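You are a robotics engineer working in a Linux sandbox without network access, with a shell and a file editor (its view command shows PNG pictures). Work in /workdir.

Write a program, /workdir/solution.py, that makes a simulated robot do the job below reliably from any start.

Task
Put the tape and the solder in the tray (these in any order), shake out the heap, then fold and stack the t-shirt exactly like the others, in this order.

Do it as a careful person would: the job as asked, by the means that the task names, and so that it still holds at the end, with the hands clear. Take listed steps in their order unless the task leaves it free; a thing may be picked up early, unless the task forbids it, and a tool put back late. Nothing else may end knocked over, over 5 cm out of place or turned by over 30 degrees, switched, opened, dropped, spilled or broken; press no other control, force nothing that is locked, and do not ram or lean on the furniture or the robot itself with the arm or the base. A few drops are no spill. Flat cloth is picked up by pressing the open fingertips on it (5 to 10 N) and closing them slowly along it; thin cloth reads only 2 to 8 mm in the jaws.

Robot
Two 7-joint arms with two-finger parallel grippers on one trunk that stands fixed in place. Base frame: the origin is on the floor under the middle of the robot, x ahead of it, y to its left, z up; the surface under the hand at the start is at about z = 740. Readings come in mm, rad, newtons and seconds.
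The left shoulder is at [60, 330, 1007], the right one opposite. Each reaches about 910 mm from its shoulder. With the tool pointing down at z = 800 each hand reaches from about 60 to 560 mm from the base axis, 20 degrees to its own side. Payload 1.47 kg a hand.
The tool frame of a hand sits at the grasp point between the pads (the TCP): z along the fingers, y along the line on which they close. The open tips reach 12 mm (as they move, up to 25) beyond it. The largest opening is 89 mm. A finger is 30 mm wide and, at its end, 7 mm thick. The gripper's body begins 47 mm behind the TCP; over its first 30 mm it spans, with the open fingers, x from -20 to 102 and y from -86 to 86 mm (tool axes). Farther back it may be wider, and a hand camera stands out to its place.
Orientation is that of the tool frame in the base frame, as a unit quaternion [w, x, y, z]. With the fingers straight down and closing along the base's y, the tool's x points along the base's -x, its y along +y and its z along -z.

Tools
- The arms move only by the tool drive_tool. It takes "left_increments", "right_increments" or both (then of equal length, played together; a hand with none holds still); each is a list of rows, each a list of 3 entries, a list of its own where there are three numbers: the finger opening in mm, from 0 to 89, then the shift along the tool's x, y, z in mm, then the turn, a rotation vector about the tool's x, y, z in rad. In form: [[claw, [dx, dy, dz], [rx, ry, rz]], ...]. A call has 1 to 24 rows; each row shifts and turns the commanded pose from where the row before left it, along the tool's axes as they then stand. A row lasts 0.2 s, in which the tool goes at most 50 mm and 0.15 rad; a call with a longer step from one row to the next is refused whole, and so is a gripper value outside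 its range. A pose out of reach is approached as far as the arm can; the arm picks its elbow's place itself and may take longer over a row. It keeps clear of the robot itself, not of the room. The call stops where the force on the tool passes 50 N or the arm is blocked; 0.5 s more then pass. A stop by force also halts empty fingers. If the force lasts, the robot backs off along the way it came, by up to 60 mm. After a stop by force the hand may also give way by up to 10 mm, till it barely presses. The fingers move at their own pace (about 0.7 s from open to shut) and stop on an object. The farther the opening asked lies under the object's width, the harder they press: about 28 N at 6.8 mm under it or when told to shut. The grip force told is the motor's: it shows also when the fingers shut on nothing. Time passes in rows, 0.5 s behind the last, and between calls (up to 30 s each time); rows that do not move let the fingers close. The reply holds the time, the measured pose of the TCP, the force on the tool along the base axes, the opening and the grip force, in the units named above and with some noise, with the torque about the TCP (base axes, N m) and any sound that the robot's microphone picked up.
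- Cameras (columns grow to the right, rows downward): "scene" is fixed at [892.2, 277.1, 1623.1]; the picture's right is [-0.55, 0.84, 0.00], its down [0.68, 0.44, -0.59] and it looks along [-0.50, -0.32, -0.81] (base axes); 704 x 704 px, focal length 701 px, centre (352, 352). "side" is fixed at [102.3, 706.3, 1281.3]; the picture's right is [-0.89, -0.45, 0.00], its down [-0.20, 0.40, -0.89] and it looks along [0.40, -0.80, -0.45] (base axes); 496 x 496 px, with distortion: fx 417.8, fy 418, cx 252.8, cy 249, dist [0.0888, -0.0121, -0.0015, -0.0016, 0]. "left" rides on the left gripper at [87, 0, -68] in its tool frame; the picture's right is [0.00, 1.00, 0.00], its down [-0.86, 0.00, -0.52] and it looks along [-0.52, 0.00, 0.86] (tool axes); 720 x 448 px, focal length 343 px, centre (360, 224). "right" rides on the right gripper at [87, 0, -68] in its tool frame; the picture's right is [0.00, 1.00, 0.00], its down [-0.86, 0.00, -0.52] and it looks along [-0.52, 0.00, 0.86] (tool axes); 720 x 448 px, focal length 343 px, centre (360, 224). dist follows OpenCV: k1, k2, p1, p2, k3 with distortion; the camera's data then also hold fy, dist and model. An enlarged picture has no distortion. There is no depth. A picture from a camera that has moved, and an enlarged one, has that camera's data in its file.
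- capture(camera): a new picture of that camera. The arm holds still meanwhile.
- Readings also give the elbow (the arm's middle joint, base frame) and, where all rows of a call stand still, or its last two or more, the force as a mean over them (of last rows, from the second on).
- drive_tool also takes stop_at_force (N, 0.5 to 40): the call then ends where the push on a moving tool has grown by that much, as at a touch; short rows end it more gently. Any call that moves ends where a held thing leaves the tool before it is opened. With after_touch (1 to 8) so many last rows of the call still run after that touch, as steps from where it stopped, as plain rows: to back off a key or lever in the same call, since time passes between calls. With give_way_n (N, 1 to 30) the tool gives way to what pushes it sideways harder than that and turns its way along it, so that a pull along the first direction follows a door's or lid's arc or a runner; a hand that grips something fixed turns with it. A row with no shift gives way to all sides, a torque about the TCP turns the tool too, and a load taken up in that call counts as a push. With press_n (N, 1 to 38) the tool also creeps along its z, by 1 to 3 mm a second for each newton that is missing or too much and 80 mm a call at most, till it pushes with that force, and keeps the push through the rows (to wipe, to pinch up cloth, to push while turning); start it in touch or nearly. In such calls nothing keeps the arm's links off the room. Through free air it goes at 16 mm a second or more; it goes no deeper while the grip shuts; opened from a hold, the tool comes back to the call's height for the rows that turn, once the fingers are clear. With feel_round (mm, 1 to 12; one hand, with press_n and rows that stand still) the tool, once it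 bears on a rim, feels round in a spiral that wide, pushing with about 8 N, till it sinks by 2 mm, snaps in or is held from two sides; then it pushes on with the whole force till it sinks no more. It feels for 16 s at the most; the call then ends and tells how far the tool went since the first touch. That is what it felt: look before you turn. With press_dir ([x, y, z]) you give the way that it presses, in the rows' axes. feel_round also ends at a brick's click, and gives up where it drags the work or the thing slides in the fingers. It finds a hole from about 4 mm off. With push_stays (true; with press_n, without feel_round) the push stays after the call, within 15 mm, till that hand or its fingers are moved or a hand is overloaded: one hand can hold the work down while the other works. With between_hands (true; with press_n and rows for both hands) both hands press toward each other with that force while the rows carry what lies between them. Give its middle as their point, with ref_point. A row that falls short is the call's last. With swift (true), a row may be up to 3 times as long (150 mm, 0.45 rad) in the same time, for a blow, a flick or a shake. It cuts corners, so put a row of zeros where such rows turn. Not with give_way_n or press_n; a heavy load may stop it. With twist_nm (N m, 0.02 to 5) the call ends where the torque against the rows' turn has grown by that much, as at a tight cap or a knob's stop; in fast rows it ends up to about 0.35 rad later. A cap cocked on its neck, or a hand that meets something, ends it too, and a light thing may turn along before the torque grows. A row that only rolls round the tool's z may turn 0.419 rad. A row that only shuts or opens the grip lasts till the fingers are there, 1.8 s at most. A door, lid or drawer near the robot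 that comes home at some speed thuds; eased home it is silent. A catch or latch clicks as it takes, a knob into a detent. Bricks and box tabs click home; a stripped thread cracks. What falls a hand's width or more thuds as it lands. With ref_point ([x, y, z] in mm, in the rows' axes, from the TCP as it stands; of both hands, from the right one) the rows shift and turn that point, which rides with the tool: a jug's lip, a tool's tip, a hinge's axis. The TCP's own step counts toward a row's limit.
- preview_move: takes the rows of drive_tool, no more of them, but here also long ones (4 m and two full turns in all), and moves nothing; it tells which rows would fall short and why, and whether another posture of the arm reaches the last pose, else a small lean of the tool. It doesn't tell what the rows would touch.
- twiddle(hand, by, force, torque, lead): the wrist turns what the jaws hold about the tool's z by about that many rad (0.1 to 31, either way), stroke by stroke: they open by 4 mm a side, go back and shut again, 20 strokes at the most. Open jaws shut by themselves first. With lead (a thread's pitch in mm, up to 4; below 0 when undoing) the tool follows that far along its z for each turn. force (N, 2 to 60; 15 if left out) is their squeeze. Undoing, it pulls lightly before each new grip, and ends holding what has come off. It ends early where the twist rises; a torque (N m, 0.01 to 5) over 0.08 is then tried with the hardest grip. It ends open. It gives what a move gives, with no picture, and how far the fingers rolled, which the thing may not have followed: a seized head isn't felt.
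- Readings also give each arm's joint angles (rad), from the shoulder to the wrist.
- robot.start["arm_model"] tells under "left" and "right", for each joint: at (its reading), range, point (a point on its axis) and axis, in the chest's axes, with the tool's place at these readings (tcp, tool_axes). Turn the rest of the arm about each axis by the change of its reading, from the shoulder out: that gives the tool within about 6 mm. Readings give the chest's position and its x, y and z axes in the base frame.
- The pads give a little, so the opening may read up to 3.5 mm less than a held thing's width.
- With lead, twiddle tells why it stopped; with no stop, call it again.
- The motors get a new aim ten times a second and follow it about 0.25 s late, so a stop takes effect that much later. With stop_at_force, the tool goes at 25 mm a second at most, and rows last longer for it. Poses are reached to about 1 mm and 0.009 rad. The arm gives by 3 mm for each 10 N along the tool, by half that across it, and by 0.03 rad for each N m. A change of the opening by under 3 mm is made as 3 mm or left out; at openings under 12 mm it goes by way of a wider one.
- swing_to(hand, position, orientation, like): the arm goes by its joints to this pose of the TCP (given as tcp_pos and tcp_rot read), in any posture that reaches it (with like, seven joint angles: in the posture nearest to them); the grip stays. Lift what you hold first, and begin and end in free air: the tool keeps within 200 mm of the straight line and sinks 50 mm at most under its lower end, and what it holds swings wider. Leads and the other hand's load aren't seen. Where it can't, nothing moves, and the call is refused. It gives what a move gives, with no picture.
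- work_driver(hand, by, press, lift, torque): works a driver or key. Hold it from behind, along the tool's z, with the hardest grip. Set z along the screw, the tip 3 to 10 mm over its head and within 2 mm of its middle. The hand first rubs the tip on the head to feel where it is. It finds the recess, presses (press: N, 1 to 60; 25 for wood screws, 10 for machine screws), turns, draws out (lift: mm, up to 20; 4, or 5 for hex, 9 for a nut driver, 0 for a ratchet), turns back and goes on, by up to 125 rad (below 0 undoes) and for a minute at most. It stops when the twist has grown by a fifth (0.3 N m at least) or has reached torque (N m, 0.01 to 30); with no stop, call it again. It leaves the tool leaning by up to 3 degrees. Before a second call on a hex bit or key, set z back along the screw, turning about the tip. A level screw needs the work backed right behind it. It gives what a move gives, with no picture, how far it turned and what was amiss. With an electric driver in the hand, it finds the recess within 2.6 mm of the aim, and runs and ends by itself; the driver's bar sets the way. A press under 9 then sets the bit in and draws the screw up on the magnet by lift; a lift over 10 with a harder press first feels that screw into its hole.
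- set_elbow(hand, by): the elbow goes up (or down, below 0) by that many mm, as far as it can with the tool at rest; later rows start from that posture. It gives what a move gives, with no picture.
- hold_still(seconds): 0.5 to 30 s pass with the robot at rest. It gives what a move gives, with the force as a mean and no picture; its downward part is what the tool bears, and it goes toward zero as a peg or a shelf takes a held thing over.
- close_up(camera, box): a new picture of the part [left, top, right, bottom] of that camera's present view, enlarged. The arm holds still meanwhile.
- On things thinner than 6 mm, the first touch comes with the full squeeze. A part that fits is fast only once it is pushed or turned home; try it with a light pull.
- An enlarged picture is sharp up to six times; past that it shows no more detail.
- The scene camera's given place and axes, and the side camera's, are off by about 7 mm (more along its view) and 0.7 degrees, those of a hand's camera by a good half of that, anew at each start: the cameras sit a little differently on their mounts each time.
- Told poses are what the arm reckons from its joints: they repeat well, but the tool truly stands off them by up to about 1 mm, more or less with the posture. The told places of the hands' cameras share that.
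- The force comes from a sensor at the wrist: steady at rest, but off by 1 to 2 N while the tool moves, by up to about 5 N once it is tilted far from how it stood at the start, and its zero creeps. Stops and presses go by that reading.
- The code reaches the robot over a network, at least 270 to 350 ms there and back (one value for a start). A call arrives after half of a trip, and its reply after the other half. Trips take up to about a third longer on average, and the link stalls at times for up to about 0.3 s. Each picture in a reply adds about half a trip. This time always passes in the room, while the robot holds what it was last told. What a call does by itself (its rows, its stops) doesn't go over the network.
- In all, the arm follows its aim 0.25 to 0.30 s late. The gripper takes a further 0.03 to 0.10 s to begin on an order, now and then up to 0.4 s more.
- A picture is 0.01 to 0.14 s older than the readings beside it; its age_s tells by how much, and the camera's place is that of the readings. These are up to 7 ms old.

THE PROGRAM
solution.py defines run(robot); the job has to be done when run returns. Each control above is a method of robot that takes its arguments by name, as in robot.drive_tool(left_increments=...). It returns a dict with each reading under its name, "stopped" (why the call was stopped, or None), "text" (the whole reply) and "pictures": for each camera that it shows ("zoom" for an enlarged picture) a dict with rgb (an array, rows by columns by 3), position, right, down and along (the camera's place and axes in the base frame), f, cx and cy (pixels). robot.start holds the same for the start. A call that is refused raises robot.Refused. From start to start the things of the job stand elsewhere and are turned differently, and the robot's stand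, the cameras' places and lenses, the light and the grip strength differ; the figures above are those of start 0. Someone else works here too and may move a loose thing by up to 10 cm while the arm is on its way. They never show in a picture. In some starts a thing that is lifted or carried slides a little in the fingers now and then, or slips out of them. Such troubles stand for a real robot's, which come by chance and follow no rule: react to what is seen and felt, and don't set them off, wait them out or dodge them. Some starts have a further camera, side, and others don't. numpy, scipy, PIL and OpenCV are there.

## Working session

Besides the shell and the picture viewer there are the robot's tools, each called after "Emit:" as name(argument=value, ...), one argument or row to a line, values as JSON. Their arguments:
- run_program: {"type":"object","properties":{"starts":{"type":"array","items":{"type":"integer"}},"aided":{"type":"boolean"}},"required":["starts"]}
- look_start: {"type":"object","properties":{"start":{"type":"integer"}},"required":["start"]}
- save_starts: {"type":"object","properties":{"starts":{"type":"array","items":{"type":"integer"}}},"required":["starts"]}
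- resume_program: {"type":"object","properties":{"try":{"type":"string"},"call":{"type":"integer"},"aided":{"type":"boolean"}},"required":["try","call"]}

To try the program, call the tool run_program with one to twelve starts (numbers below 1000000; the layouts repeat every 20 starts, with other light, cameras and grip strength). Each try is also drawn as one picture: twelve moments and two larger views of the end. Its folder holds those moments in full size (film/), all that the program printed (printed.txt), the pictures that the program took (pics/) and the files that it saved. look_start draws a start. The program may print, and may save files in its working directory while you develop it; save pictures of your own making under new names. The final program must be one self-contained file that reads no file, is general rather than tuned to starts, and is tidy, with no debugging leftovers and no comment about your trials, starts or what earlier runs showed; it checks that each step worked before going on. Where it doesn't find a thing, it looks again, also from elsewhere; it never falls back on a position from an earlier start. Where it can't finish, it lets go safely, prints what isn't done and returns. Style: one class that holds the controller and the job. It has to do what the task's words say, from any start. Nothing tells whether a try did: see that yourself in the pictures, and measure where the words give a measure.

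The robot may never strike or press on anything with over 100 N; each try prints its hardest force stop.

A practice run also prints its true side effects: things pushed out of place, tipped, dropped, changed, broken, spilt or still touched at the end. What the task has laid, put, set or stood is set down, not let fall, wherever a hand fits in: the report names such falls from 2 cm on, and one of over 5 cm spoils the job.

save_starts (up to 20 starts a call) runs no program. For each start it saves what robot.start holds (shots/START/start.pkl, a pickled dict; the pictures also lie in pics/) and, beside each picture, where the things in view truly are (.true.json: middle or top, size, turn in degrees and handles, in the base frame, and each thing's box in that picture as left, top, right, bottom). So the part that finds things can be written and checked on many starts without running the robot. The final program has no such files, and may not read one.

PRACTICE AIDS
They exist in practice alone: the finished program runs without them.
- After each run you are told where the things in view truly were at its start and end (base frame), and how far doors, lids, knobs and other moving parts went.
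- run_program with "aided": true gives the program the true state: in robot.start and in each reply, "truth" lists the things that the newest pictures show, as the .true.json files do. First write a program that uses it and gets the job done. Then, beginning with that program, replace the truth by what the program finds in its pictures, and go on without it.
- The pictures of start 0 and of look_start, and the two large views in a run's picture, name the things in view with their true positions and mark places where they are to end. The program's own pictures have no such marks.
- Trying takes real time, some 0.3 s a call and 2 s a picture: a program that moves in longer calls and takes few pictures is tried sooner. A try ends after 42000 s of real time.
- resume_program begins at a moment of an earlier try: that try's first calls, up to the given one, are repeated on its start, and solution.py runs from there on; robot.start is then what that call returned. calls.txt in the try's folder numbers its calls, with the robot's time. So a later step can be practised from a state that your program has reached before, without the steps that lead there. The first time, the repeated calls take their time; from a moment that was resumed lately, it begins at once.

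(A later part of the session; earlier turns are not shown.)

```bash
cd /workdir; sed -n 420,940p dev/job.py
```

```text
        middle, target = rings(coarse)
        guesses = []
        for crease in [(0, 600)] + [(angle, far) for angle in np.arange(0.1, 360, 10) for far in range(10, 330, 28)]:
            centre, polar = rings(self.layers(np.array([0, 0, 0, *crease]), np.full(2, -600), cell, (200, 200)) > 0)
            match = np.fft.irfft((np.fft.rfft(polar, axis=0) * np.fft.rfft(target, axis=0).conj()).sum(1))
            angle = 5 * np.argmax(match)
            place = ORIGIN + middle - turned(centre - 600, angle)
            guesses.append(((polar ** 2).sum() - 2 * match.max(), np.array([*place, angle, *crease])))
        flat = guesses[0][1]
        guesses = [flat] + [shape for _, shape in sorted(guesses, key=lambda guess: guess[0])[:12]]
        fits = [optimize.minimize(misfit, shape, method="Nelder-Mead", options={
            "initial_simplex": shape + np.vstack([np.zeros(5), np.diag([15, 15, 4, 6, 20])]), "maxfev": 220})
            for shape in guesses]
        best = min(fits[1:], key=lambda fit: fit.fun)
        best = fits[0] if fits[0].fun < best.fun + 0.015 else best
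        return best.x, 1 - best.fun

    def tip_near(self, mask, point, outward, radius=70):
        """The corner of a mask near a point that juts out most in a direction, and the heading into the cloth."""
        edge = self.outline(mask)
        edge = edge[norm(edge - point) < max(radius, norm(edge - point).min() + 20)]
        tip = edge[np.argmax(edge @ unit(outward))]
        cloth = PLAN[mask]
        return tip, heading(cloth[norm(cloth - tip) < 45].mean(0) - tip)

    def corner(self, mask, shape, name, side):
        """A corner of the pattern as it really lies: its tip, the heading into it, and its distance from the fit."""
        spot = np.array(PATTERN[name]) * [side, 1]
        inward = np.array({"hem": (-1, 1), "cuff": (-1.3, -0.5), "shoulder": (-0.4, -1)}[name]) * [side, 1]
        point, inner = self.placed([spot, spot + inward * 50], shape)
        tip, into = self.tip_near(mask, point, heading(point - inner))
        return tip, into, norm(tip - point)

    def survey(self):
        """Raise both empty hands over the table and see how the shirt lies."""
        views = {"left": ([440, 150, 1290], -10, 38), "right": ([440, -210, 1290], 0, 38)}
        self.go({hand: (point, tool(*lean), 0) for hand, (point, *lean) in views.items()}, step=90, swift=True)
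        for hand in HANDS:
            if np.any(abs(np.array(self.now[hand + "_joint angles"])[[0, 4, 5, 6]] - [0, 0, 1.3, 0]) > 1):
                self.swing(hand, *views[hand])
        self.call("hold_still", seconds=0.5)
        return self.shirt_mask([self.picture(hand) for hand in HANDS])

    def find_pile(self, z=PILE_TOP - 10):
        """Measure the pile from above, at the height of its outline: middle, heading of the collar, length and width."""
        around = np.array([530, -670]) if self.pile is None else self.pile[0]
        for offset in ([-45, 0, 1210], [-120, 0, 1280], [-45, 0, 1300], [-140, 150, 1280]):
            self.move("right", at(around, 0) + offset, tool(0, 32), 89, step=90, swift=True)
            mask = self.plan(self.picture("right"), "cloth", z) > 0.5
            for blob in self.blobs(ndimage.binary_opening(mask, iterations=3), 3):
                blob = ndimage.binary_fill_holes(blob)
                centre, size, angle = cv2.minAreaRect(self.outline(blob).astype(np.float32))
                if (260 < min(size) < 350 and 340 < max(size) < 440 and blob.sum() * CELL ** 2 > 0.78 * np.prod(size)
                        and norm(centre - around) < 220):
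                    self.pile = (np.array(centre), wrap(angle, 90), np.array([max(size), min(size)]))
                    return self.pile
        raise Trouble("the pile was not found")

    # ---------------------------------------------------------------- handling cloth

    def pinch_lean(self, hand, point, along):
        """Azimuth and tilt that reach a point on the table with the fingers closing most nearly across a heading."""
        bearing = self.bearing(hand, point)
        least = 0 if SIDE[hand] * point[1] > -60 or point[0] > 520 else 30 if SIDE[hand] * point[1] > -200 else 35
        options = [(bearing + turn, tilt) for tilt in range(least, 60, 5) for turn in range(-150, 151, 5)
                   if abs(turn) <= (45 if least else 90 if tilt else 150)
                   and self.stretch(hand, *self.touching(point, bearing + turn, tilt, 40)[:2]) < 634]
        if not options:
            raise Trouble(f"the {hand} hand cannot reach the cloth")
        return min(options, key=lambda lean: abs(wrap(lean[0] - along, 180)) + 0.05 * abs(wrap(lean[0] - along))
                   + lean[1] + 0.02 * abs(lean[0] - bearing))

    @staticmethod
    def touching(point, azimuth, tilt, opening, lift=0.0):
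        """The pose in which the fingertips stand on a point of the table, or some way above it."""
        length, (cosine, sine) = tip_length(opening), unit(tilt)
        back = (length + 0.4 * max(lift - 30, 0)) * sine - 10 * min(1, tilt / 15)
        return at(point - unit(azimuth) * back, TABLE + lift + length * cosine + 15 * sine), tool(azimuth, tilt), opening

    def pinch(self, grips, opening=50, lift=0.0, drift=None, before=(), over=110):
        """Pinch up the cloth at {hand: (point, heading of the fingers' broad side)}.

        A hand with a drift moves that way as it shuts, so that its finger on that side leaves the cloth where it is."""
        leans = {hand: self.pinch_lean(hand, *grip) for hand, grip in grips.items()}

        def leg(width, above):
            return {hand: self.touching(grips[hand][0] + (drift or {}).get(hand, 0) * (opening - width) / 2,
                                        *leans[hand], width, lift + above) for hand in grips}

        self.go(*before, dict(leg(opening, over), step=90), dict(leg(opening, 12), step=40), leg(opening, 0),
                leg(opening / 2, 0), leg(0, 0), swift=True)
        self.check_hold(*grips)

    def check_hold(self, *hands):
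        for hand in hands:
            if self.width(hand) < 1:
                raise Trouble(f"the {hand} hand holds no cloth")

    def let_go(self, *hands, sweep=(0, 0)):
        """Open and rise; a sweep of the opening fingers wipes the pinched ridge flat."""
        ends = {hand: self.pos(hand) + at(sweep, 4) for hand in hands}
        self.go({hand: (self.pos(hand) + [0, 0, 4], None, 30) for hand in hands},
                {hand: (ends[hand] + [0, 0, 4], None, 30) for hand in hands} | {"step": 20},
                {hand: (ends[hand] + [0, 0, 50] - self.axes(hand)[:, 2] * 50, None, 40) for hand in hands})

    def set_down(self):
        """After trouble: bring what is still held down onto the table, and let go there."""
        holding = [hand for hand in HANDS if self.claw[hand] == 0 and 1 <= self.width(hand) < 14]
        for hand in HANDS:
            if hand not in holding:
                self.go({hand: (self.pos(hand) + [0, 0, 30], None, 40)})
                if holding and max(self.pos(other)[2] for other in holding) > 830:
                    self.go({hand: ([420, 420 * SIDE[hand], 1150], tool(0, 30), None)}, step=90, swift=True)
        if holding:
            middle = np.mean([self.pos(hand) for hand in holding], 0)
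            if middle[2] > 830 or middle[0] < NEAR_EDGE + 60:
                places = [{hand: self.pos(hand) - middle + [x, -60, z] for hand in holding}
                          for x, z in ((430, max(middle[2], 1150)), (560, 950), (680, TABLE + 45))]
                self.go(*({hand: (point, self.easy(hand, point), None) for hand, point in place.items()}
                          for place in places), step=60, swift=True)
            self.let_go(*holding)

    def both(self, left, right, least=0, **extra):
        return dict(left=(left, self.easy("left", left, least), None),
                    right=(right, self.easy("right", right, least), None), **extra)

    @staticmethod
    def shakes(points, count):
        """Legs that jerk the hands down from their points and up again."""
        return [dict({hand: (np.asarray(point) - [0, 0, drop], None, None) for hand, point in points.items()}, step=140)
                for drop in (110, 0) * count]

    def tauten(self, most):
        """Draw the hands apart until the cloth between them is taut; gives their distance."""
        left, right = self.pos("left"), self.pos("right")
        apart = (left - right) / norm(left - right) * most / 2
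        self.go({"left": (left + apart, None, None), "right": (right - apart, None, None)}, step=6, stop_at_force=2.5)
        self.check_hold(*HANDS)
        return norm(self.pos("left") - self.pos("right"))

    def between(self, start, end, count, least=0):
        """Legs that take both hands from one pair of points to another."""
        start, end = np.array(start, float), np.array(end, float)
        return [self.both(*(start + (end - start) * part), least) for part in np.arange(1, count + 1) / count]

    # ---------------------------------------------------------------- shaking out

    def shake_loose(self, mask):
        """Hang the shirt by a jutting corner, take the lowest corner too, shake it and lay it down between them."""
        edge = self.outline(mask)
        middle = PLAN[mask].mean(0)
        edge = edge[(norm(edge - SHOULDER["right"][:2]) < 810) & (edge[:, 0] > NEAR_EDGE + 5) & (edge[:, 1] < 365)]
        far = edge[np.argmax(norm(edge - middle))]
        tip, into = self.tip_near(mask, far, heading(far - middle), 10)
        self.move("left", [420, 400, 1150], tool(0, 30), 60, step=90, swift=True)
        self.pinch({"right": (tip + unit(into) * 20, self.bearing("right", tip) + wrap(into - self.bearing("right", tip), 180))}, 60)
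        start, top, low = self.pos("right") + [0, 0, 150], np.array([480, 0, 1580]), np.array([480, -440, 940])
        side = np.array([450, 170, 1530])
        rise = [start + (top - start) * part for part in (0, 0.33, 0.66, 1)]
        fall = [side + (low - side) * part for part in (0, 0.33, 0.66, 1)]
        self.go(*({"right": (point, self.easy("right", point), None), "step": 80} for point in rise),
                *self.shakes({"right": top}, 3), swift=True)
        self.check_hold("right")
        self.go(*({"right": (point, self.easy("right", point, 20), None), "step": 55} for point in fall),
                {"left": ([480, 170, 1120], tool(-25, 32), 60), "step": 90}, swift=True)
        mask, _ = self.shirt_mask([self.picture("left")])
        edge = self.outline(mask)
        tip, into = self.tip_near(mask, edge[np.argmax(edge[:, 1])], 90, 10)
        length = norm(tip - low[:2]) + low[2] - TABLE
        self.pinch({"left": (tip + unit(into) * 16, into)}, 44)
        half = np.array([0, np.clip(length - 170, 300, 640) / 2, 0])
        middle = np.array([480, -110, 1230])
        self.go(*self.between([self.pos(hand) for hand in HANDS], [middle + half, middle - half], 2), step=80, swift=True)
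        half[1] = self.tauten(260) / 2 - 8
        near, far = np.array([330, -110, 1190]), np.array([760, -110, TABLE + 38])
        self.go(self.both(middle + half, middle - half), *self.shakes({"left": middle + half, "right": middle - half}, 2),
                self.both(near + half, near - half),
                *self.between([near + half, near - half], [far + half, far - half], 3), step=60, swift=True)
        self.let_go(*HANDS)

    def corner_grips(self, mask, shape, name, inset):
        """The points at which to pinch a pair of corners, or None if one of them is not out in the open."""
        points = []
        for side in (1, -1):
            tip, into, off = self.corner(mask, shape, name, side)
            if off > 75:
                return None
            points.append(tip + unit(into) * inset)
        return points if norm(points[0] - points[1]) > 1.6 * PATTERN[name][0] else None

    def pinch_pair(self, points, opening=40):
        """Pinch two points, the first with the left hand, closing along the line between them."""
        along = heading(points[0] - points[1]) - 90
        self.pinch({hand: (point, along) for hand, point in zip(HANDS, points)}, opening, -1)

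    def span(self):
        """Middle, heading and half length of the line from the right hand to the left, and how each is turned to it."""
        left, right = (self.pos(hand) for hand in HANDS)
        across = 90 + wrap(heading(left - right) - 90)
        twists = {hand: wrap(heading(self.axes(hand)[:, 1]) + 180 - across) for hand in HANDS}
        return (left + right) / 2, across, norm(left - right) / 2, twists

    def pair(self, middle, across, radius, twists, **extra):
        """A leg that has the hands on both sides of a middle, turned along with the line between them."""
        points = {hand: np.asarray(middle) + at(unit(across) * radius * SIDE[hand], 0) for hand in HANDS}
        return dict({hand: (point, self.easy(hand, point, 0, across - 90 + twists[hand]), None)
                     for hand, point in points.items()}, **extra)

    def hoist(self, top, goal, reach):
        """Legs that lift what both hands hold to a top, turning the line between them to a heading."""
        start, across, radius, twists = self.span()
        return [self.pair(start + (top - start) * part, goal + (across - goal) * rest,
                          reach + (radius - 8 - reach) * rest ** 2, twists)
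                for part, rest in ((0.1, 1), (0.3, 0.75), (0.5, 0.5), (0.75, 0.25), (1, 0))]

    def change_hands(self, radius):
        """Set the two corners down one behind the other, and take each with the other hand."""
        _, across, _, twists = self.span()
        near = 1 if across > 90 else -1
        goal = 90 + 90 * near
        end, top = np.array([545, 0, TABLE + 34]), np.array([-55, 190 * near, 480])
        self.go(*self.hoist(end + top, goal - 20 * near, 175),
                *(self.pair(end + top * [part, part, part ** 2], goal - 20 * near * part ** 2,
                            radius + (175 - radius) * part, twists) for part in (0.66, 0.33, 0)), step=70, swift=True)
        self.check_hold(*HANDS)
        points = [self.pos(hand)[:2] + self.axes(hand)[:2, 2] * 20 + [0, 8 * near] for hand in HANDS[::-1]]
        self.let_go(*HANDS)
        self.go({hand: (self.pos(hand) + [0, 170 * SIDE[hand], 20], None, None) for hand in HANDS},
                {hand: (at(point + [0, 170 * SIDE[hand]], 880), tool(0, 10), None) for hand, point in zip(HANDS, points)},
                step=100, swift=True)
        self.pinch_pair(points, 50)

    def take_pair(self, points, name):
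        """Take two corners, the first with the left hand; where the arms would cross, by a change of hands."""
        if points[0][1] - points[1][1] > -60 and all(
                norm(point - SHOULDER[hand][:2]) < 850 for hand, point in zip(HANDS, points)):
            self.pinch_pair(points, 44)
        else:
            self.pinch_pair(points[::-1], 44)
            self.change_hands(min(225, PATTERN[name][0] - 35))
< truncated lines 241-243 >
... gives legs that shake it, and a maker of further legs."""
        twists = self.span()[3]
        self.go(*self.hoist(top, 90, reach), step=80, swift=True)
        radius = self.tauten(180) / 2 - 5

        def leg(x, z, step):
            return self.pair([x, MIDLINE, z], 90, radius, twists, step=step)

        return radius, leg, [leg(*top[::2], 50), *self.shakes({hand: top + [0, radius * SIDE[hand], 0] for hand in HANDS}, 2)]

    def lay_out(self):
        """Shake the shirt by its cuffs and lay it toward the robot; gives the corners of its hem."""
        _, leg, shakes = self.shake(np.array([520, MIDLINE, 1440]), 290)
        self.go(*shakes, leg(670, 1420, 52), leg(820, 1380, 54), leg(825, 1330, 55), leg(800, 1260, 80),
                leg(650, 1130, 70), leg(480, 950, 85), leg(400, TABLE + 36, 60), swift=True)
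        self.check_hold(*HANDS)
        self.let_go(*HANDS)
        return self.hem_grips(self.survey()[0])

    def hem_grips(self, mask):
        hem = np.percentile(PLAN[mask][:, 0], 97)
        tips = [self.tip_near(mask, [hem, MIDLINE + 240 * side], 45 * side, 120) for side in (1, -1)]
        if np.any(abs(tips[0][0] - tips[1][0] - [0, 470]) > [130, 80]):
            raise Trouble("the corners of the hem do not lie free")
        return [tip + unit(into) * 24 for tip, into in tips]

    def drape(self):
        """Shake the shirt by its hem, let it hang before the table and draw it up over the edge like a tablecloth."""
        radius, leg, shakes = self.shake(np.array([340, MIDLINE, 1470]), 195)
        way = ((240, 1290), (420, 1220), (590, 1060), (730, 880))
        ends = [np.array([HEM - 26, MIDLINE + SIDE[hand] * radius]) for hand in HANDS]
        leans = [self.pinch_lean(hand, end, 0) for hand, end in zip(HANDS, ends)]
        self.go(*shakes, leg(240, 1470, 25), *(leg(x, z, 45) for x, z in way),
                *({hand: self.touching(end, *lean, 0, lift) for hand, end, lean in zip(HANDS, ends, leans)}
                  for lift in (25, 6)), step=40, swift=True)
        self.check_hold(*HANDS)
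        self.let_go(*HANDS)

    def flat_shape(self, mask):
        """The shape of the shirt if it lies flat and straight, hem away, with at most its sleeves' ends turned in."""
        if mask.sum() * CELL ** 2 < 295000:
            return None
        shape = np.array([HEM - 350, MIDLINE, 90, 0, 900])
        for _ in range(2):
            across, up = self.on_shirt(self.outline(mask), shape)
            sides = [(abs(up - 190) < 150) & (across * side > 0) for side in (1, -1)]
            hem = (abs(across) < 120) & (up < 150)
            if min(part.sum() for part in sides + [hem]) < 60:
                return None
            slope, offset = np.mean([np.polyfit(up[part], across[part], 1) for part in sides], 0)
            middle = 350 + np.median(up[hem])
            shape = np.array([*self.placed([offset + slope * middle, middle], shape), shape[2] - np.degrees(slope), 0, 900])
        across, up = self.on_shirt(PLAN, shape)
        model = self.layers(shape, ORIGIN, CELL, mask.shape) > 0
        sleeves = model & (abs(across) > PATTERN["armpit"][0]) & (up > 350)
        wrong = (model != mask) & (PLAN[..., 0] > NEAR_EDGE) & ~sleeves
        smooth = ndimage.distance_transform_edt(wrong).max() * CELL < 21
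        in_place = abs(shape[2] - 90) < 6 and np.all(abs(self.placed([0, 0], shape) - [HEM - 8, MIDLINE]) < 32)
        return shape if smooth and in_place and min(across[mask].max(), -across[mask].min()) > 260 else None

    def face_down(self, shape, letters):
        """Whether the part of a shape that is not turned over by its crease shows the shirt's back."""
        print_turned_over = np.array([0, 140]) @ unit(shape[3]) > shape[4]
        return (letters > 1500) == print_turned_over

    def shake_out(self):
        """Shake the shirt out until it lies ready for folding, face down; gives its mask and its shape."""
        for _ in range(12):
            mask, letters = self.survey()
            shape = self.flat_shape(mask)
            if shape is not None and letters < 1500:
                return mask, shape
            try:
                shape, match = self.fit_shape(mask)
                order = 1 if self.face_down(shape, letters) else -1
                hem, cuffs = (self.corner_grips(mask, shape, name, inset) if match > 0.86 else None
                              for name, inset in (("hem", 22), ("cuff", 18)))
                if hem:
                    self.take_pair(hem[::order], "hem")
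                    self.drape()
                elif cuffs:
                    self.take_pair(cuffs[::order], "cuff")
                    self.take_pair(self.lay_out(), "hem")
                    self.drape()
                else:
                    self.shake_loose(mask)
            except Trouble as trouble:
                print(f"shaking out: {trouble}")
                self.set_down()
        raise Trouble("the shirt would not lie flat")

    # ---------------------------------------------------------------- folding

    def turn_over(self, starts, ends, leans, lift=8, most=300):
        """Carry what the hands hold from its starts to its ends, just so high that the cloth below hangs slack."""
        legs = []
        for part, rise in ((0.5, 0.46), (0.66, 0.34), (1, 0)):
            legs.append({})
            for hand, end in ends.items():
                start, (goal, axes, _) = at(starts[hand], TABLE + 30), self.touching(end, *leans[hand], 0, lift)
                turn = Rotation.from_matrix(self.axes(hand).T @ axes).as_rotvec() * part ** 2
                legs[-1][hand] = (start + (goal - start) * part + [0, 0, min(most, rise * norm(goal - start))],
                                  self.axes(hand) @ Rotation.from_rotvec(turn).as_matrix(), None)
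        self.go(*legs, step=40)
        self.check_hold(*ends)

    def fold_side(self, mask, shape, side):
        """Fold a side of the flat shirt in, with its sleeve, by the corner of the hem and the sleeve's end."""
        far, near = HANDS[::side]
        out, up = unit(shape[2]) * side, unit(shape[2] + 90)
        tip, into = self.tip_near(mask, self.placed([320 * side, 520], shape), heading(out - 0.2 * up), 90)
        grips = {far: self.corner(mask, shape, "hem", side)[0] - out * 12 + up * 20, near: tip + unit(into) * 18}
        ends = {hand: grips[hand] + out * (FOLDED[1] - SPREAD[1] - 2 * (grips[hand] - shape[:2]) @ out + slack)
                for hand, slack in ((far, 0), (near, 58))}
        while norm(ends[far] - SHOULDER[far][:2]) > 858:
            grips[far], ends[far] = grips[far] + up * 4, ends[far] + up * 4
        self.pinch({near: (grips[near], heading(out))}, 40,
                   before=[{near: ([400, -40 * side, 950], tool(80 * side, 5), None), "step": 90}], over=70)
        way = [{near: (at(grips[near] + (ends[near] - grips[near]) * part, TABLE + z), tool(heading(out), 40), None)}
               for part, z in ((0.17, 85), (0.34, 100), (0.5, 85))]
        self.pinch({far: (grips[far], shape[2] - 90)}, 40, -1.5, {far: -out}, way)
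        self.call("set_elbow", hand=far, by=100)
        self.turn_over(grips, ends, {far: self.pinch_lean(far, ends[far], shape[2] - 90), near: (heading(out), 22)},
                       most=105)
        self.let_go(far, sweep=-out * 10)
        aside = np.array([640, 260 * side, 1000])
        self.move(far, aside, self.easy(far, aside), step=90, swift=True)
        self.let_go(near)

    def fold_hem(self, mask, shape):
        """Fold the lower part of the narrowed shirt up onto its shoulders."""
        up, grips, drift, ends = unit(shape[2] + 90), {}, {}, {}
        for hand in HANDS:
            out = unit(shape[2]) * SIDE[hand]
            tip, _ = self.tip_near(mask, self.placed([SIDE[hand] * FOLDED[1] / 2, 0], shape), heading(out - up))
            grips[hand], drift[hand] = tip - out * 14 + up * 18, -out
            ends[hand] = grips[hand] - out * 18 + up * (2 * (PATTERN["neck"][1] - FOLDED[0] + SPREAD[0]) - 106)
        self.pinch({hand: (grips[hand], shape[2] - 90) for hand in HANDS}, 44, 1, drift)
        self.turn_over({hand: self.pos(hand) for hand in HANDS}, ends, {hand: (shape[2] - 90, 10) for hand in HANDS}, 30)
        self.let_go(*HANDS)

    def side_edge(self, mask, shape, side):
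        """How far from the shirt's middle its edge runs on one side: at the least, typically and at the most."""
        across, up = self.on_shirt(self.outline(mask), shape)
        return np.percentile(side * across[(side * across > 60) & (up > 60) & (up < 570)], [5, 50, 98])

    def fold(self, mask, shape):
        """Fold the flat shirt to the size of those on the pile; gives its mask."""
        for side in (1, -1):
            self.fold_side(mask, shape, side)
            mask, _ = self.survey()
            least, _, most = self.side_edge(mask, shape, side) - FOLDED[1] / 2
            if least < -45 or most > 35:
                raise Trouble("a side did not fold straight")
        self.fold_hem(mask, shape)
        mask, _ = self.survey()
        if mask.sum() * CELL ** 2 > 1.1 * np.prod(FOLDED):
            raise Trouble("the hem did not fold over")
        return mask

    # ---------------------------------------------------------------- stacking

    def fetch_pile(self, goal):
        """Draw the pile along under the pressed fingertips, until it is seen near the goal."""
        for _ in range(4):
            centre, angle, size = self.find_pile()
            self.pile_home = self.pile_home or (centre, angle)
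            if norm(centre - goal) < 30:
                return
            end, end_angle = goal + (goal - centre) / norm(goal - centre) * 20, np.clip(angle, -2, 6)
            self.move("right", at(centre, PILE_TOP + 30), tool(angle), 89)
            self.move("right", at(centre, PILE_TOP), step=8, stop_at_force=4)
            low = self.pos("right")[2] - 3
            self.go({"right": (at(centre, low), None, None)}, {"right": (at(end, low), tool(end_angle), None)},
                    step=25, press_n=10)
            self.move("right", self.pos("right") + [0, 0, 60])
            self.pile = (goal, end_angle, size)
        raise Trouble("the pile could not be brought within reach of both hands")

    def return_pile(self):
        """Push the pile by its lowest shirt, with both fingertips, until it is seen where it was."""
        home, home_angle = self.pile_home
        for _ in range(5):
            centre, angle, size = self.find_pile(PILE_TOP + 5)
            way = home - centre
            if norm(way) < 25:
                return
            slant = wrap(heading(way) - angle, 90)
            inward = heading(way) - slant
            depth = FOLDED[int(abs(wrap(inward - angle, 180)) > 45)] / 2
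            end = home - way / norm(way) * (70 if norm(way) > 150 else 5)
            turn = np.clip(home_angle - angle, -norm(way) / 25, norm(way) / 25)

            def behind(middle, turn, gap, z):
                point = middle - turned([depth + 18 + gap, depth * np.tan(np.radians(slant))], inward + turn)
                return {"right": (at(point, z), tool(inward + turn + 180, -10), 76)}

            self.go(behind(centre, 0, 40, 920), behind(centre, 0, 40, TABLE + 36))
            self.go(behind(centre, 0, 40, TABLE + 10), step=8, stop_at_force=3)
            z = self.pos("right")[2] + 3
            self.go(behind(centre, 0, 0, z), behind(end, turn, 0, z), behind(end, turn, 40, z),
                    dict(behind(end, turn, 40, 900), step=48), step=22)
            self.pile = (end, angle + turn, size)
        raise Trouble("the pile is not back in its place")

    def stack(self, mask):
        """Hang the folded shirt by its fold and lay it onto the pile, the collar first."""
        middle = PLAN[mask].mean(0)
        tips = [self.tip_near(mask, middle + [170, 140 * SIDE[hand]], 45 * SIDE[hand], 120)[0] for hand in HANDS]
        across = heading(tips[0] - tips[1])
        back = unit(across + 90)
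        self.pinch({hand: (tip + back * 14 - unit(across) * SIDE[hand] * 22, across + 180) for hand, tip in zip(HANDS, tips)},
                   60, 4, {hand: back for hand in HANDS})
        start, across, radius, twists = self.span()
        centre, angle, _ = self.pile
        end = centre - unit(angle) * (FOLDED[0] / 2 - 29)
        legs = [self.pair(start + [-40, 0, 150], across, radius, twists),
                self.pair(at(start[:2] - [20, 0], PILE_TOP + 420), across, radius + 2, twists)]
        for out, height, step in ((335, 410, 36), (335, 360, 12), (280, 315, 20), (185, 222, 25), (85, 125, 25), (0, 45, 25)):
            legs.append(self.pair(at(end + unit(angle) * out, PILE_TOP + height), angle + 90, radius + 2, twists, step=step))
        self.go(*legs)
        self.check_hold(*HANDS)
        self.let_go(*HANDS)

    def overhang(self):
        """By how much the shirt on the pile juts out over the pile's far, left, near and right edge."""
        centre, angle, size = self.pile
        self.move("right", at(centre - [45, 0], 1210), tool(0, 32), 89, step=90, swift=True)
        mask = ndimage.binary_opening(self.plan(self.picture("right"), "cloth", PILE_TOP + 7) > 0.5, iterations=3)
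        edge = turned(self.outline(self.blobs(mask, 1)[0]) - centre, -angle)
        return np.concatenate([edge.max(0) - size / 2, -edge.min(0) - size / 2])

    # ---------------------------------------------------------------- the job

    def do_shirt(self):
        for _ in range(3):
            try:
                mask = self.fold(*self.shake_out())
                self.fetch_pile(np.array([480, self.outline(mask)[:, 1].min() - 205]))
                self.stack(self.survey()[0])
                self.move("left", [440, 150, 1150], tool(-10, 30), step=90, swift=True)
                print("overhang", self.overhang())
                return
            except Trouble as trouble:
                print(f"shirt: {trouble}")
                self.set_down()
                if self.pile_home:
                    self.return_pile()
        raise Trouble("the shirt is not folded and stacked")

    def attempt(self, step, *arguments):
        """Do a step; if it fails, say so and free the hands."""
        try:
            step(*arguments)
            return True
        except Trouble as trouble:
            print(f"Not done: {trouble}")
            return False

    def prepare(self):
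        self.swing("left", [480, 300, 1080], 0, 25)
        self.swing("right", [450, -200, 1100], 20, 25)
        for name in SMALL:
            self.stow(name)
        self.find_pile()
        self.tray_home = self.find_tray()
        self.slide_tray(*TRAY_PARKED)

    def run(self):
        if self.attempt(self.prepare):
            self.attempt(self.do_shirt)
        if self.pile_home:
            self.attempt(self.return_pile)
        if self.tray_home:
            self.attempt(self.slide_tray, *self.tray_home)


def run(robot):
    Job(robot).run()
```

```bash
cd /workdir; cat dev/devjob.py; cat dev/dataset.py; cat dev/evalfit.py; cat dev/brief.sh; cat dev/sees.py; cat dev/over.py; ls runs | tail -30; nproc
```

```text
import sys,time,pickle,builtins,os
sys.path.insert(0,'/workdir/dev')
import job
from job import *
import show
def log(*a):
    with open('log.txt','a') as f: builtins.print(*a,file=f)
def say(*a): builtins.print(*a); log('##',*a)
job.print=say
def I(v): return np.round(np.asarray(v,float)).astype(int).tolist()
class Dev(Job):
    def __init__(s,robot,load=None):
        super().__init__(robot); s.t0=s.t=time.time(); s.n=0; s.k=0; s.truth=robot.start.get('truth')
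        if load:
            s.__dict__.update(pickle.load(open(f'/workdir/runs/{load}/state.pkl','rb'))); s.save()
            for h in HANDS: s.claw[h]=0 if s.width(h)<12 else s.width(h)
    def save(s): pickle.dump({k:getattr(s,k) for k in ('pile','pile_home','tray_home','wood')},open('state.pkl','wb'))
    def call(s,control,**a):
        r=super().call(control,**a); t=time.time(); s.n+=1; s.truth=r.get('truth') or s.truth
        who=[f.function for f in __import__('inspect').stack()[1:7] if f.function not in('drive','go','move','call','<genexpr>','<listcomp>')][:2]
        if 'left_tcp_pos' in r:
            hands=[h for h in HANDS if h+'_increments' in a or a.get('hand')==h] or HANDS
            extra=[l[:230] for l in r['text'].split('\n') if not l.startswith(('clock','left_','right_','chest','stopped')) and 'allow a turn' not in l]
            log(s.n,'/'.join(who[::-1]),len(a.get(hands[0]+'_increments',[])),'r%.0f(+%.0f) c%.1f'%(t-s.t0,t-s.t,r['clock']),(r['stopped'] or '')[:80],' | '.join('%s%s w%.1f F%s q%s'%(h[0],I(s.pos(h)),s.width(h),I(r[h+'_wrist_force']),np.round(r[h+'_joint angles'],1).tolist()) for h in hands).replace(', ',','),extra or '')
        else:
            log(s.n,control,a,'+%.0f'%(t-s.t))
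            for x in r.get('truth') or []:
                if x['name']=='red t-shirt' and x['neck']!=getattr(s,'neck',0): s.neck=x['neck']; log('    ',{k:(I(v) if isinstance(v,list) else v) for k,v in x.items() if k in('own_corners','neck','lies_open','top_z')})
        s.t=t; return r
    def thing(s,name): return [t for t in s.truth or [] if t['name']==name and 'centre' in t]
    def shirt_mask(s,pics):
        m,L=super().shirt_mask(pics); s.mask=m; s.im=show.rgbplan(s,pics); s.k+=1; s.shape=None; s.pts=[]; s.draw(); log('   mask',s.k,'area',m.sum()*4,'letters',L); return m,L
    def draw(s):
        if hasattr(s,'im'): cv2.imwrite('see%02d.png'%s.k,show.draw(s,s.im,s.mask,s.shape,s.pts))
    def fit_shape(s,m):
        sh,q=super().fit_shape(m); s.shape=sh; s.draw(); log('   fit',I(sh),round(q,3)); return sh,q
    def pinch(s,grips,*a,**k):
        if hasattr(s,'im'): s.pts+=[g[0] for g in grips.values()]; s.draw()
        log('   pinch',{h:(I(g[0]),I(g[1]),I(s.pinch_lean(h,*g))) for h,g in grips.items()},a[:1]); return super().pinch(grips,*a,**k)
    def tauten(s,*a,**k):
        g=super().tauten(*a,**k); log('   taut',g); return g
    def find_pile(s,*a):
        p=super().find_pile(*a); log('   pile',I(p[0]),round(p[1],1),I(p[2]),[(I(t['centre']),t.get('turn')) for t in s.truth or [] if 'folded' in t['name'] and 'centre' in t]); return p
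    def side_edge(s,*a):
        e=super().side_edge(*a); log('   edge',a[2],I(e)); return e
    def flat_shape(s,m):
        r=super().flat_shape(m)
        if r is not None: s.shape=r; s.draw(); log('   flat',np.round(r,1).tolist())
        return r
    cap=1e9
    def survey(s):
        if s.now['clock']>s.cap: raise Capped
        s.save(); return super().survey()
class Capped(Exception): pass
"""labelled surveys: run, k, mask, letters mask, truth -> dev/data.pkl (incremental)"""
import sys,re,ast; sys.path.insert(0,'/workdir/dev')
from masks import *
import show
F='/workdir/dev/data.pkl'
def load_all(): return pickle.load(open(F,'rb')) if os.path.exists(F) else []
un=lambda m:np.unpackbits(m)[:PLAN.shape[0]*PLAN.shape[1]].reshape(PLAN.shape[:2])>0
if __name__=='__main__':
    D=load_all(); done={d['run'] for d in D}
    for run in sys.argv[1:]:
        run=run.rstrip('/').split('/')[-1]
        if run in done or not os.path.exists(f'runs/{run}/log.txt'): continue
        labs=[];truth=None;caps=[];last=''
        for l in open(f'runs/{run}/log.txt'):
            if 'own_corners' in l: truth=ast.literal_eval(l.strip())
            elif 'capture' in l: caps.append('left' if 'left' in l else 'right')
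            elif re.match(r'\d+ \w+/',l):
                m=re.search(r'(shake_loose|lay_out|drape|draw_out|fold_side|fold_hem|set_down)/let_go',l)
                if m: last=m.group(1)
                if 'survey' not in l: caps=[]
            elif l.startswith('   mask'):
                if caps[-2:]==['left','right']: labs.append((int(l.split()[1]),int(l.split()[3]),truth,last)); last=''
                caps=[]
        j,S=surveys('runs/'+run)
        if not os.path.exists(f'runs/{run}/state.pkl'): continue
        first=[l for l in open(f'runs/{run}/log.txt') if l.startswith('   pile [')]
        if first:
            n=[float(x) for x in re.findall(r'-?\d+\.?\d*',first[0])[:5]]; j.pile=(np.array(n[:2]),n[2],np.array(n[3:5]))
        print(run,len(labs),len(S))
        if len(labs)!=len(S): continue
        for (k,area,truth,last),p in zip(labs,S):
            try: m,L=j.shirt_mask(p)
            except Trouble: continue
            if abs(m.sum()*4-area)>6000: continue
            white=np.zeros(m.shape,bool)
            for q in p: white|=j.plan(q,'letters',TABLE+4)>.5
            white&=ndimage.binary_erosion(m,iterations=5)
            D.append(dict(run=run,k=k,mask=np.packbits(m),white=np.packbits(white),truth=truth,last=last,jpg=cv2.imencode('.jpg',show.rgbplan(j,p))[1]))
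    pickle.dump(D,open(F,'wb')); print(len(D))
import sys; sys.path.insert(0,'/workdir/dev')
from dataset import *
from mont import mont
def picture(j,d,shape=None,pts=()):
    im=cv2.imdecode(d['jpg'],1); t=d['truth']
    if t:
        for p,c in zip(t['own_corners']+[t['neck']],[(255,0,0),(255,160,0),(0,255,255),(0,160,255),(255,255,255)]):
            cv2.circle(im,tuple(int(v) for v in show.px(np.array(p[:2],float))),5,c,-1)
    for k,p in enumerate(pts): cv2.circle(im,tuple(int(v) for v in show.px(np.array(p[:2],float))),10,(0,255,0) if k==0 else (255,0,255),2)
    return show.draw(j,im,None,shape)[110:420,20:480]
def sheet(name,ims,labs,cols=6):
    ims=[cv2.resize(np.clip((i/255.)**1.1*300,0,255).astype(np.uint8),(1620//cols,int(1620//cols*310/460)),interpolation=cv2.INTER_AREA) for i in ims]
    cv2.imwrite(name,mont(ims,cols,None,labs))
if __name__=='__main__':
    j=Job(Fake()); D=[d for d in load_all() if (d['last']=='shake_loose' or d['run']<'02') and un(d['mask']).sum()*4>90000]
    print(len(D)); ims=[];labs=[]
    for n,d in enumerate(D):
        s,q=j.fit_shape(un(d['mask'])); ims.append(picture(j,d,s)); labs.append('%d %s.%d %.2f'%(n,d['run'][1:].replace('_start','s'),d['k'],q))
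    sheet('view/a.png',ims[:42],labs[:42]); sheet('view/b.png',ims[42:],labs[42:])
cd /workdir; for d in runs/$1_*; do echo "== $d"; grep -h "^start\|^end\|mask\|fit\|##\|flat\|taut \|edge\|pile \[\|change_hands/let\|lay_out/let\|drape/let" $d/log.txt | sed -e 's/^[0-9]* \([a-z_]*\)\/let_go.* c\([0-9]*\)\..*/>\1@\2/' -e 's/\(taut [0-9]*\)\..*/\1/' -e 's/ letters \([0-9]*\)\.0/ L\1/' -e 's/ area / /' | cut -c1-${2:-90} | tr '\n' ';' | sed 's/   */ /g; s/, /,/g'; echo; done
import sys,glob,cv2; sys.path.insert(0,'/workdir/dev')
from mont import mont
import numpy as np
# sees.py out cols run:first-last[:step] ...
ims=[];labs=[]
for a in sys.argv[3:]:
    d,r=a.split(':',1); 
    for part in r.split(','):
        p=[int(v) for v in part.split('-')]
        for k in range(p[0],p[-1]+1):
            im=cv2.imread(f'/workdir/runs/{d}/see{k:02d}.png')
            if im is None: continue
            im=im[50:,:480]; ims.append(np.clip((im/255.)**1.1*300,0,255).astype(np.uint8)); labs.append(f'{d[-3:]} {k}')
cols=int(sys.argv[2]); w=1600//cols
ims=[cv2.resize(i,(min(w,480),int(i.shape[0]*min(w,480)/480)),interpolation=cv2.INTER_AREA) for i in ims]
cv2.imwrite(sys.argv[1],mont(ims,cols,None,labs))
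"""over.py out  pile_pic shirt_pic [more pairs]: shirt picture in the pile's frame with the pile's outline"""
import sys; sys.path.insert(0,'/workdir/dev')
from show import *
def frame_view(p,c,a,z,s=0.8):
    u,v=np.meshgrid(np.arange(220,-220,-s),np.arange(250,-250,-s)); P=c+turned(np.stack([v,u],-1),a)
    ray=np.dstack([P,np.full(P.shape[:2],z)])-np.array(p['position']); d=ray@np.array(p['along'])
    mx=p['f']*(ray@np.array(p['right']))/d+p['cx']-.5; my=p['f']*(ray@np.array(p['down']))/d+p['cy']-.5
    return cv2.remap(p['rgb'],mx.astype(np.float32),my.astype(np.float32),cv2.INTER_CUBIC)[...,::-1].copy()
def pile_of(j,p,z=769):
    best=None
    for blob in j.blobs(ndimage.binary_opening(j.plan(p,'cloth',z)>.5,iterations=3),3):
        c,s,a=cv2.minAreaRect(j.outline(blob).astype(np.float32))
        if 260<min(s)<350 and 340<max(s)<440: return np.array(c),wrap(a,90),np.array([max(s),min(s)])
def overlay(f0,f1,z=785):
    j=Job(Fake()); p0,p1=(j.sorted_colours(load(f),'right') for f in (f0,f1)); c,a,sz=pile_of(j,p0)
    im=frame_view(p1,c,a,z); im=np.clip((im/255.)**1.15*330,0,255).astype(np.uint8)
    for m,col in ((0,(255,255,0)),(15,(0,255,255)),(-25,(255,128,0))):
        h=sz/2+m; cv2.rectangle(im,(int((220-h[1])/.8),int((250-h[0])/.8)),(int((220+h[1])/.8),int((250+h[0])/.8)),col,1)
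    return im,sz
if __name__=='__main__':
    ims=[];labs=[]
    for f0,f1 in zip(sys.argv[2::2],sys.argv[3::2]):
        im,sz=overlay(f0,f1); ims.append(im); labs.append(f1[5:-4]+str(np.round(sz)))
    cv2.imwrite(sys.argv[1],mont(ims,3,None,labs))
018_start6
019_start6
020_start6
021_start6
022_start6
023_start6
024_start6
025_start6
026_start6
027_start6
028_start6
029_start6
030_start0
030_start2
030_start5
030_start9
031_start0
031_start4
031_start5
031_start7
031_start8
031_start9
032_start1
032_start10
032_start12
032_start15
032_start2
032_start4
032_start6
032_start7
2
```

```bash
cd /workdir; ls runs/032_start1 runs/032_start1/pics; cut -c1-260 runs/032_start1/log.txt | head -60; cat runs/032_start1/printed.txt
```

```text
runs/032_start1:
calls.txt
film
film.png
log.txt
pics
printed.txt
solution.py

runs/032_start1/pics:
000_left.json
000_left.png
000_right.json
000_right.png
000_scene.json
000_scene.png
000_side.json
000_side.png
005_right.json
005_right.png
006_right.json
006_right.png
009_right.json
009_right.png
011_right.json
011_right.png
023_right.json
023_right.png
024_right.json
024_right.png
027_right.json
027_right.png
028_right.json
028_right.png
031_right.json
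031_right.png
034_right.json
034_right.png
049_right.json
049_right.png
050_right.json
050_right.png
052_right.json
052_right.png
055_right.json
055_right.png
059_right.json
059_right.png
060_right.json
060_right.png
062_right.json
062_right.png
065_right.json
065_right.png
068_right.json
068_right.png
069_right.json
069_right.png
072_right.json
072_right.png
075_right.json
075_right.png
079_right.json
079_right.png
080_right.json
080_right.png
082_right.json
082_right.png
085_right.json
085_right.png
088_right.json
088_right.png
089_right.json
089_right.png
092_right.json
092_right.png
094_right.json
094_right.png
097_scene.json
097_scene.png
start 09:28:04
1 prepare/swing 0 r3(+3) c4.2  l[480,300,1080] w88.7 F[0,0,0] q[0.3,-0.5,-0.2,2.4,-0.2,0.9,0.2] 
2 prepare/swing 0 r5(+3) c8.0  r[450,-200,1100] w88.7 F[0,0,0] q[0.3,-0.6,0.0,2.3,0.0,0.9,-0.0] 
3 prepare/stow 2 r7(+1) c9.3  r[399,-201,1119] w88.7 F[0,0,0] q[0.3,-0.7,0.1,2.4,-0.0,1.1,0.2] 
4 capture {'camera': 'right'} +1
     {'top_z': 900.0, 'own_corners': [[736, -268, 742], [687, -249, 741], [739, -159, 753], [719, -193, 744]], 'lies_open': 0.12, 'neck': [617, -242, 833]}
5 capture {'camera': 'right'} +1
6 stow/carry 8 r11(+3) c13.8  r[452,74,929] w88.7 F[0,0,0] q[0.5,0.4,0.3,1.7,-0.1,1.1,-0.3] 
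7 capture {'camera': 'right'} +1
8 stow/carry 8 r14(+2) c17.0  r[369,-86,831] w88.7 F[0,0,0] q[0.4,-0.0,0.3,2.5,0.0,0.7,-0.5] 
9 capture {'camera': 'right'} +1
10 stow/carry 1 r17(+1) c19.1  r[368,-88,786] w78.1 F[0,0,0] q[0.4,0.1,0.3,2.5,-0.1,0.5,-0.4] 
11 stow/carry 3 r19(+2) c21.6  r[368,-87,766] w78.1 F[0,0,0] q[0.4,0.2,0.3,2.5,-0.1,0.4,-0.4] 
12 stow/carry 1 r20(+2) c23.6  r[368,-87,766] w52.7 F[0,0,0] q[0.4,0.2,0.3,2.5,-0.1,0.4,-0.4] 
13 stow/carry 8 r24(+3) c26.3  r[480,130,826] w52.7 F[0,0,0] q[0.6,0.7,0.3,1.5,-0.2,1.0,-0.2] 
14 stow/carry 6 r29(+5) c30.0 stopped in row 6 (right hand): the force on the tool changed by as much as was a r[480,131,769] w52.7 F[0,0,1] q[0.6,0.8,0.3,1.5,-0.2,0.9,-0.2] 
15 stow/carry 1 r30(+1) c31.3  r[480,131,769] w63.2 F[0,0,0] q[0.6,0.8,0.3,1.5,-0.2,0.9,-0.2] 
16 prepare/stow 4 r31(+1) c33.0  r[479,131,960] w73.2 F[0,0,-1] q[0.6,0.6,0.3,1.3,-0.2,1.3,-0.2] 
17 prepare/stow 8 r33(+2) c35.5  r[401,-200,1119] w88.7 F[0,0,0] q[0.3,-0.7,0.1,2.4,-0.0,1.1,0.2] 
18 capture {'camera': 'right'} +1
19 capture {'camera': 'right'} +1
20 prepare/stow 1 r36(+1) c37.6  r[401,-200,1121] w88.7 F[0,0,0] q[0.3,-0.7,0.1,2.4,-0.0,1.1,0.2] 
21 capture {'camera': 'right'} +1
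22 capture {'camera': 'right'} +1
23 stow/carry 8 r40(+2) c42.0  r[453,73,931] w88.7 F[0,0,0] q[0.5,0.4,0.3,1.7,-0.1,1.1,-0.3] 
24 capture {'camera': 'right'} +1
25 stow/carry 16 r44(+3) c47.4  r[388,-457,830] w88.7 F[0,0,0] q[0.0,-0.2,-0.4,2.7,-0.1,0.6,-1.4] 
26 capture {'camera': 'right'} +1
27 stow/carry 1 r46(+1) c49.6  r[388,-459,793] w63.9 F[0,0,0] q[0.0,-0.0,-0.4,2.7,-0.0,0.5,-1.5] 
28 stow/carry 3 r48(+1) c51.5  r[388,-458,767] w63.9 F[0,0,0] q[0.0,0.1,-0.4,2.7,0.1,0.4,-1.6] 
29 stow/carry 1 r50(+2) c53.5  r[388,-459,768] w38.8 F[0,0,0] q[0.0,0.1,-0.4,2.7,0.1,0.4,-1.6] 
30 stow/carry 14 r54(+4) c57.4  r[470,75,825] w38.8 F[0,0,-1] q[0.7,0.5,0.1,1.8,-0.1,0.9,-0.3] 
31 stow/carry 6 r57(+3) c60.0 stopped in row 5 (right hand): the force on the tool changed by as much as was a r[470,74,793] w38.8 F[0,0,0] q[0.7,0.6,0.1,1.8,-0.1,0.8,-0.3] 
32 stow/carry 4 r59(+2) c61.7  r[415,-9,828] w38.8 F[0,0,-1] q[0.6,0.2,0.1,2.2,-0.1,0.7,-0.4] 
33 stow/carry 7 r62(+3) c65.0  r[416,-9,768] w38.8 F[0,0,0] q[0.6,0.4,0.1,2.2,-0.1,0.6,-0.3] 
34 stow/carry 1 r64(+1) c66.4  r[416,-9,768] w49.3 F[0,0,0] q[0.6,0.4,0.1,2.2,-0.1,0.6,-0.3] 
35 prepare/stow 4 r65(+1) c68.1  r[415,-9,959] w59.2 F[0,0,0] q[0.6,0.0,0.1,2.0,-0.0,1.1,-0.4] 
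36 prepare/stow 8 r66(+2) c70.6  r[401,-200,1121] w88.7 F[0,0,0] q[0.3,-0.7,0.1,2.4,-0.1,1.1,0.2] 
37 capture {'camera': 'right'} +1
38 capture {'camera': 'right'} +1
39 stow/carry 8 r70(+2) c75.1  r[453,74,929] w88.7 F[0,0,0] q[0.6,0.4,0.2,1.7,-0.1,1.1,-0.3] 
40 capture {'camera': 'right'} +1
41 stow/carry 6 r73(+2) c78.5  r[413,-12,830] w88.7 F[0,0,0] q[0.5,0.2,0.2,2.2,-0.1,0.7,-0.3] 
42 capture {'camera': 'right'} +1
## solder: it is no longer there
43 prepare/stow 3 r75(+2) c81.4  r[413,-12,959] w88.7 F[0,0,0] q[0.5,0.0,0.2,2.0,-0.0,1.1,-0.4] 
44 prepare/stow 8 r77(+2) c83.9  r[400,-200,1120] w88.7 F[0,0,0] q[0.3,-0.7,0.1,2.4,-0.0,1.1,0.2] 
45 capture {'camera': 'right'} +1
46 capture {'camera': 'right'} +1
47 stow/carry 8 r80(+2) c87.5  r[450,76,928] w88.7 F[0,0,0] q[0.5,0.4,0.3,1.7,-0.1,1.1,-0.3] 
48 capture {'camera': 'right'} +1
49 stow/carry 6 r82(+2) c90.2  r[413,-16,831] w88.7 F[0,0,0] q[0.4,0.2,0.3,2.2,-0.1,0.7,-0.3] 
50 capture {'camera': 'right'} +1
## solder: it is no longer there
51 prepare/stow 3 r84(+1) c92.3  r[413,-16,959] w88.7 F[0,0,0] q[0.4,0.0,0.3,2.0,-0.0,1.1,-0.4] 
52 prepare/stow 8 r86(+2) c94.8  r[400,-200,1121] w88.7 F[0,0,0] q[0.2,-0.7,0.2,2.4,0.1,1.1,0.1] 
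53 capture {'camera': 'right'} +1
54 capture {'camera': 'right'} +1
55 stow/carry 8 r89(+2) c99.2  r[452,75,930] w88.7 F[0,0,0] q[0.4,0.4,0.4,1.7,-0.2,1.1,-0.2] 
56 capture {'camera': 'right'} +1
solder: it is no longer there
solder: it is no longer there
solder: it is no longer there
solder: it is no longer there
solder: it is no longer there
Not done: the solder is not in the tray
```

```bash
cd /workdir; python3 dev/over.py view/o.png runs/032_start10/pics/185_right.png runs/032_start10/pics/198_right.png runs/032_start15/pics/193_right.png runs/032_start15/pics/206_right.png; ls runs/032_start10; tail -40 runs/032_start10/log.txt | cut -c1-250
```

```text
calls.txt
film
film.png
log.txt
pics
printed.txt
see01.png
see02.png
see03.png
see04.png
see05.png
see06.png
see07.png
see08.png
see09.png
solution.py
state.pkl
163 find_pile/find_pile 1 r2290(+1) c359.1  r[436,-366,1211] w88.9 F[0,0,0] q[0.5,-0.8,-0.4,2.1,-0.4,1.2,0.2] 
164 capture {'camera': 'right'} +1
   pile [470, -370] -1.2 [374, 291] [([484, -362, 769], None)]
165 attempt/return_pile 15 r2293(+2) c363.7  r[456,-169,776] w75.7 F[1,0,0] q[1.1,0.3,-0.6,2.3,0.0,0.6,-1.1] 
166 attempt/return_pile 4 r2295(+1) c365.8 stopped in row 4 (right hand): the force on the tool changed by as much as was a r[458,-170,759] w75.9 F[0,0,1] q[1.0,0.4,-0.6,2.3,0.1,0.6,-1.1] 
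167 attempt/return_pile 20 r2341(+46) c371.4  r[477,-440,901] w75.9 F[0,0,0] q[0.7,-0.1,-0.8,2.3,-0.3,0.9,-1.6] 
168 find_pile/find_pile 5 r2342(+1) c373.4  r[452,-639,1212] w88.9 F[0,0,0] q[0.3,-0.4,-0.9,1.7,0.0,1.2,-0.6] 
169 capture {'camera': 'right'} +1
     {'top_z': 826.0, 'own_corners': [[619, -556, 782], [586, -742, 791], [559, -683, 789], [571, -588, 799]], 'lies_open': 0.26, 'neck': [645, -633, 785]}
   pile [489, -651] 0.4 [372, 291] [([505, -641, 769], None)]
170 attempt/return_pile 16 r2346(+3) c379.1  r[448,-455,774] w75.7 F[0,0,1] q[0.6,0.2,-0.8,2.5,-0.0,0.4,-1.8] 
171 attempt/return_pile 4 r2347(+1) c380.9 stopped in row 4 (right hand): the force on the tool changed by as much as was a r[449,-454,760] w75.9 F[1,0,1] q[0.6,0.3,-0.8,2.5,0.1,0.4,-1.8] 
172 attempt/return_pile 10 r2366(+19) c383.8  r[463,-507,898] w75.7 F[0,0,-1] q[0.5,-0.1,-0.8,2.3,-0.3,0.8,-1.7] 
173 find_pile/find_pile 5 r2368(+2) c386.4  r[461,-704,1210] w88.9 F[0,0,0] q[0.3,-0.0,-1.2,1.5,0.4,1.3,-1.0] 
174 capture {'camera': 'right'} +1
     {'top_z': 826.0, 'own_corners': [[631, -622, 782], [597, -807, 791], [570, -748, 789], [583, -653, 799]], 'lies_open': 0.26, 'neck': [656, -698, 785]}
   pile [501, -716] 0.0 [374, 292] [([516, -706, 769], None)]
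175 capture {'camera': 'left'} +1
176 find_tray/search 9 r2371(+2) c391.0  l[750,289,1082] w88.9 F[0,0,0] q[0.5,0.5,-0.7,1.3,0.4,1.0,-0.2] 
177 capture {'camera': 'left'} +1
178 slide_tray/find_tray 4 r2373(+2) c394.1  l[874,295,959] w88.9 F[0,0,0] q[0.3,0.9,-0.5,1.1,0.6,0.5,-0.3] 
179 capture {'camera': 'left'} +1
180 attempt/slide_tray 4 r2375(+1) c396.4  l[894,268,805] w28.1 F[0,0,0] q[0.3,1.2,-0.4,0.9,0.7,0.4,-0.4] 
181 attempt/slide_tray 3 r2376(+1) c398.5  l[893,266,775] w28.1 F[0,0,0] q[0.3,1.3,-0.3,0.9,0.7,0.3,-0.4] 
182 attempt/slide_tray 1 r2378(+1) c400.0  l[893,266,775] w2.9 F[0,0,0] q[0.3,1.3,-0.3,0.9,0.7,0.3,-0.4] 
183 attempt/slide_tray 7 r2382(+4) c402.3  l[692,257,775] w2.9 F[0,0,0] q[-0.1,0.7,0.4,2.0,0.8,-0.4,-0.9] 
184 attempt/slide_tray 3 r2383(+1) c403.9  l[635,264,844] w20.0 F[0,0,0] q[-0.2,0.4,0.5,2.3,0.9,-0.3,-0.9] 
185 capture {'camera': 'left'} +1
186 slide_tray/find_tray 3 r2385(+1) c406.3  l[676,294,960] w88.9 F[0,0,0] q[0.8,0.3,-0.7,2.0,0.4,0.4,-0.3] 
187 capture {'camera': 'left'} +1
188 attempt/slide_tray 5 r2387(+1) c408.8  l[688,261,805] w27.6 F[0,0,0] q[0.5,0.8,-0.6,1.5,0.5,1.0,-0.3] 
189 attempt/slide_tray 4 r2388(+1) c410.9  l[687,260,776] w27.6 F[0,0,0] q[0.5,0.9,-0.6,1.5,0.5,1.0,-0.3] 
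190 attempt/slide_tray 1 r2390(+1) c412.4  l[687,260,776] w2.9 F[0,0,0] q[0.5,0.9,-0.6,1.5,0.5,1.0,-0.3] 
191 attempt/slide_tray 14 r2395(+6) c416.1  l[344,30,776] w2.9 F[0,0,0] q[1.4,0.2,-0.6,2.5,0.3,0.5,0.3] 
192 attempt/slide_tray 3 r2397(+2) c417.8  l[345,31,865] w20.0 F[0,0,0] q[1.5,-0.1,-0.7,2.4,-0.0,0.8,0.5] 
193 capture {'camera': 'left'} +1
194 slide_tray/find_tray 5 r2399(+1) c420.4  l[351,115,960] w88.9 F[0,0,0] q[1.1,-0.8,-0.6,2.8,-0.7,0.6,0.5] 
195 capture {'camera': 'left'} +1
196 capture {'camera': 'scene'} +1
end 10:08:05
```

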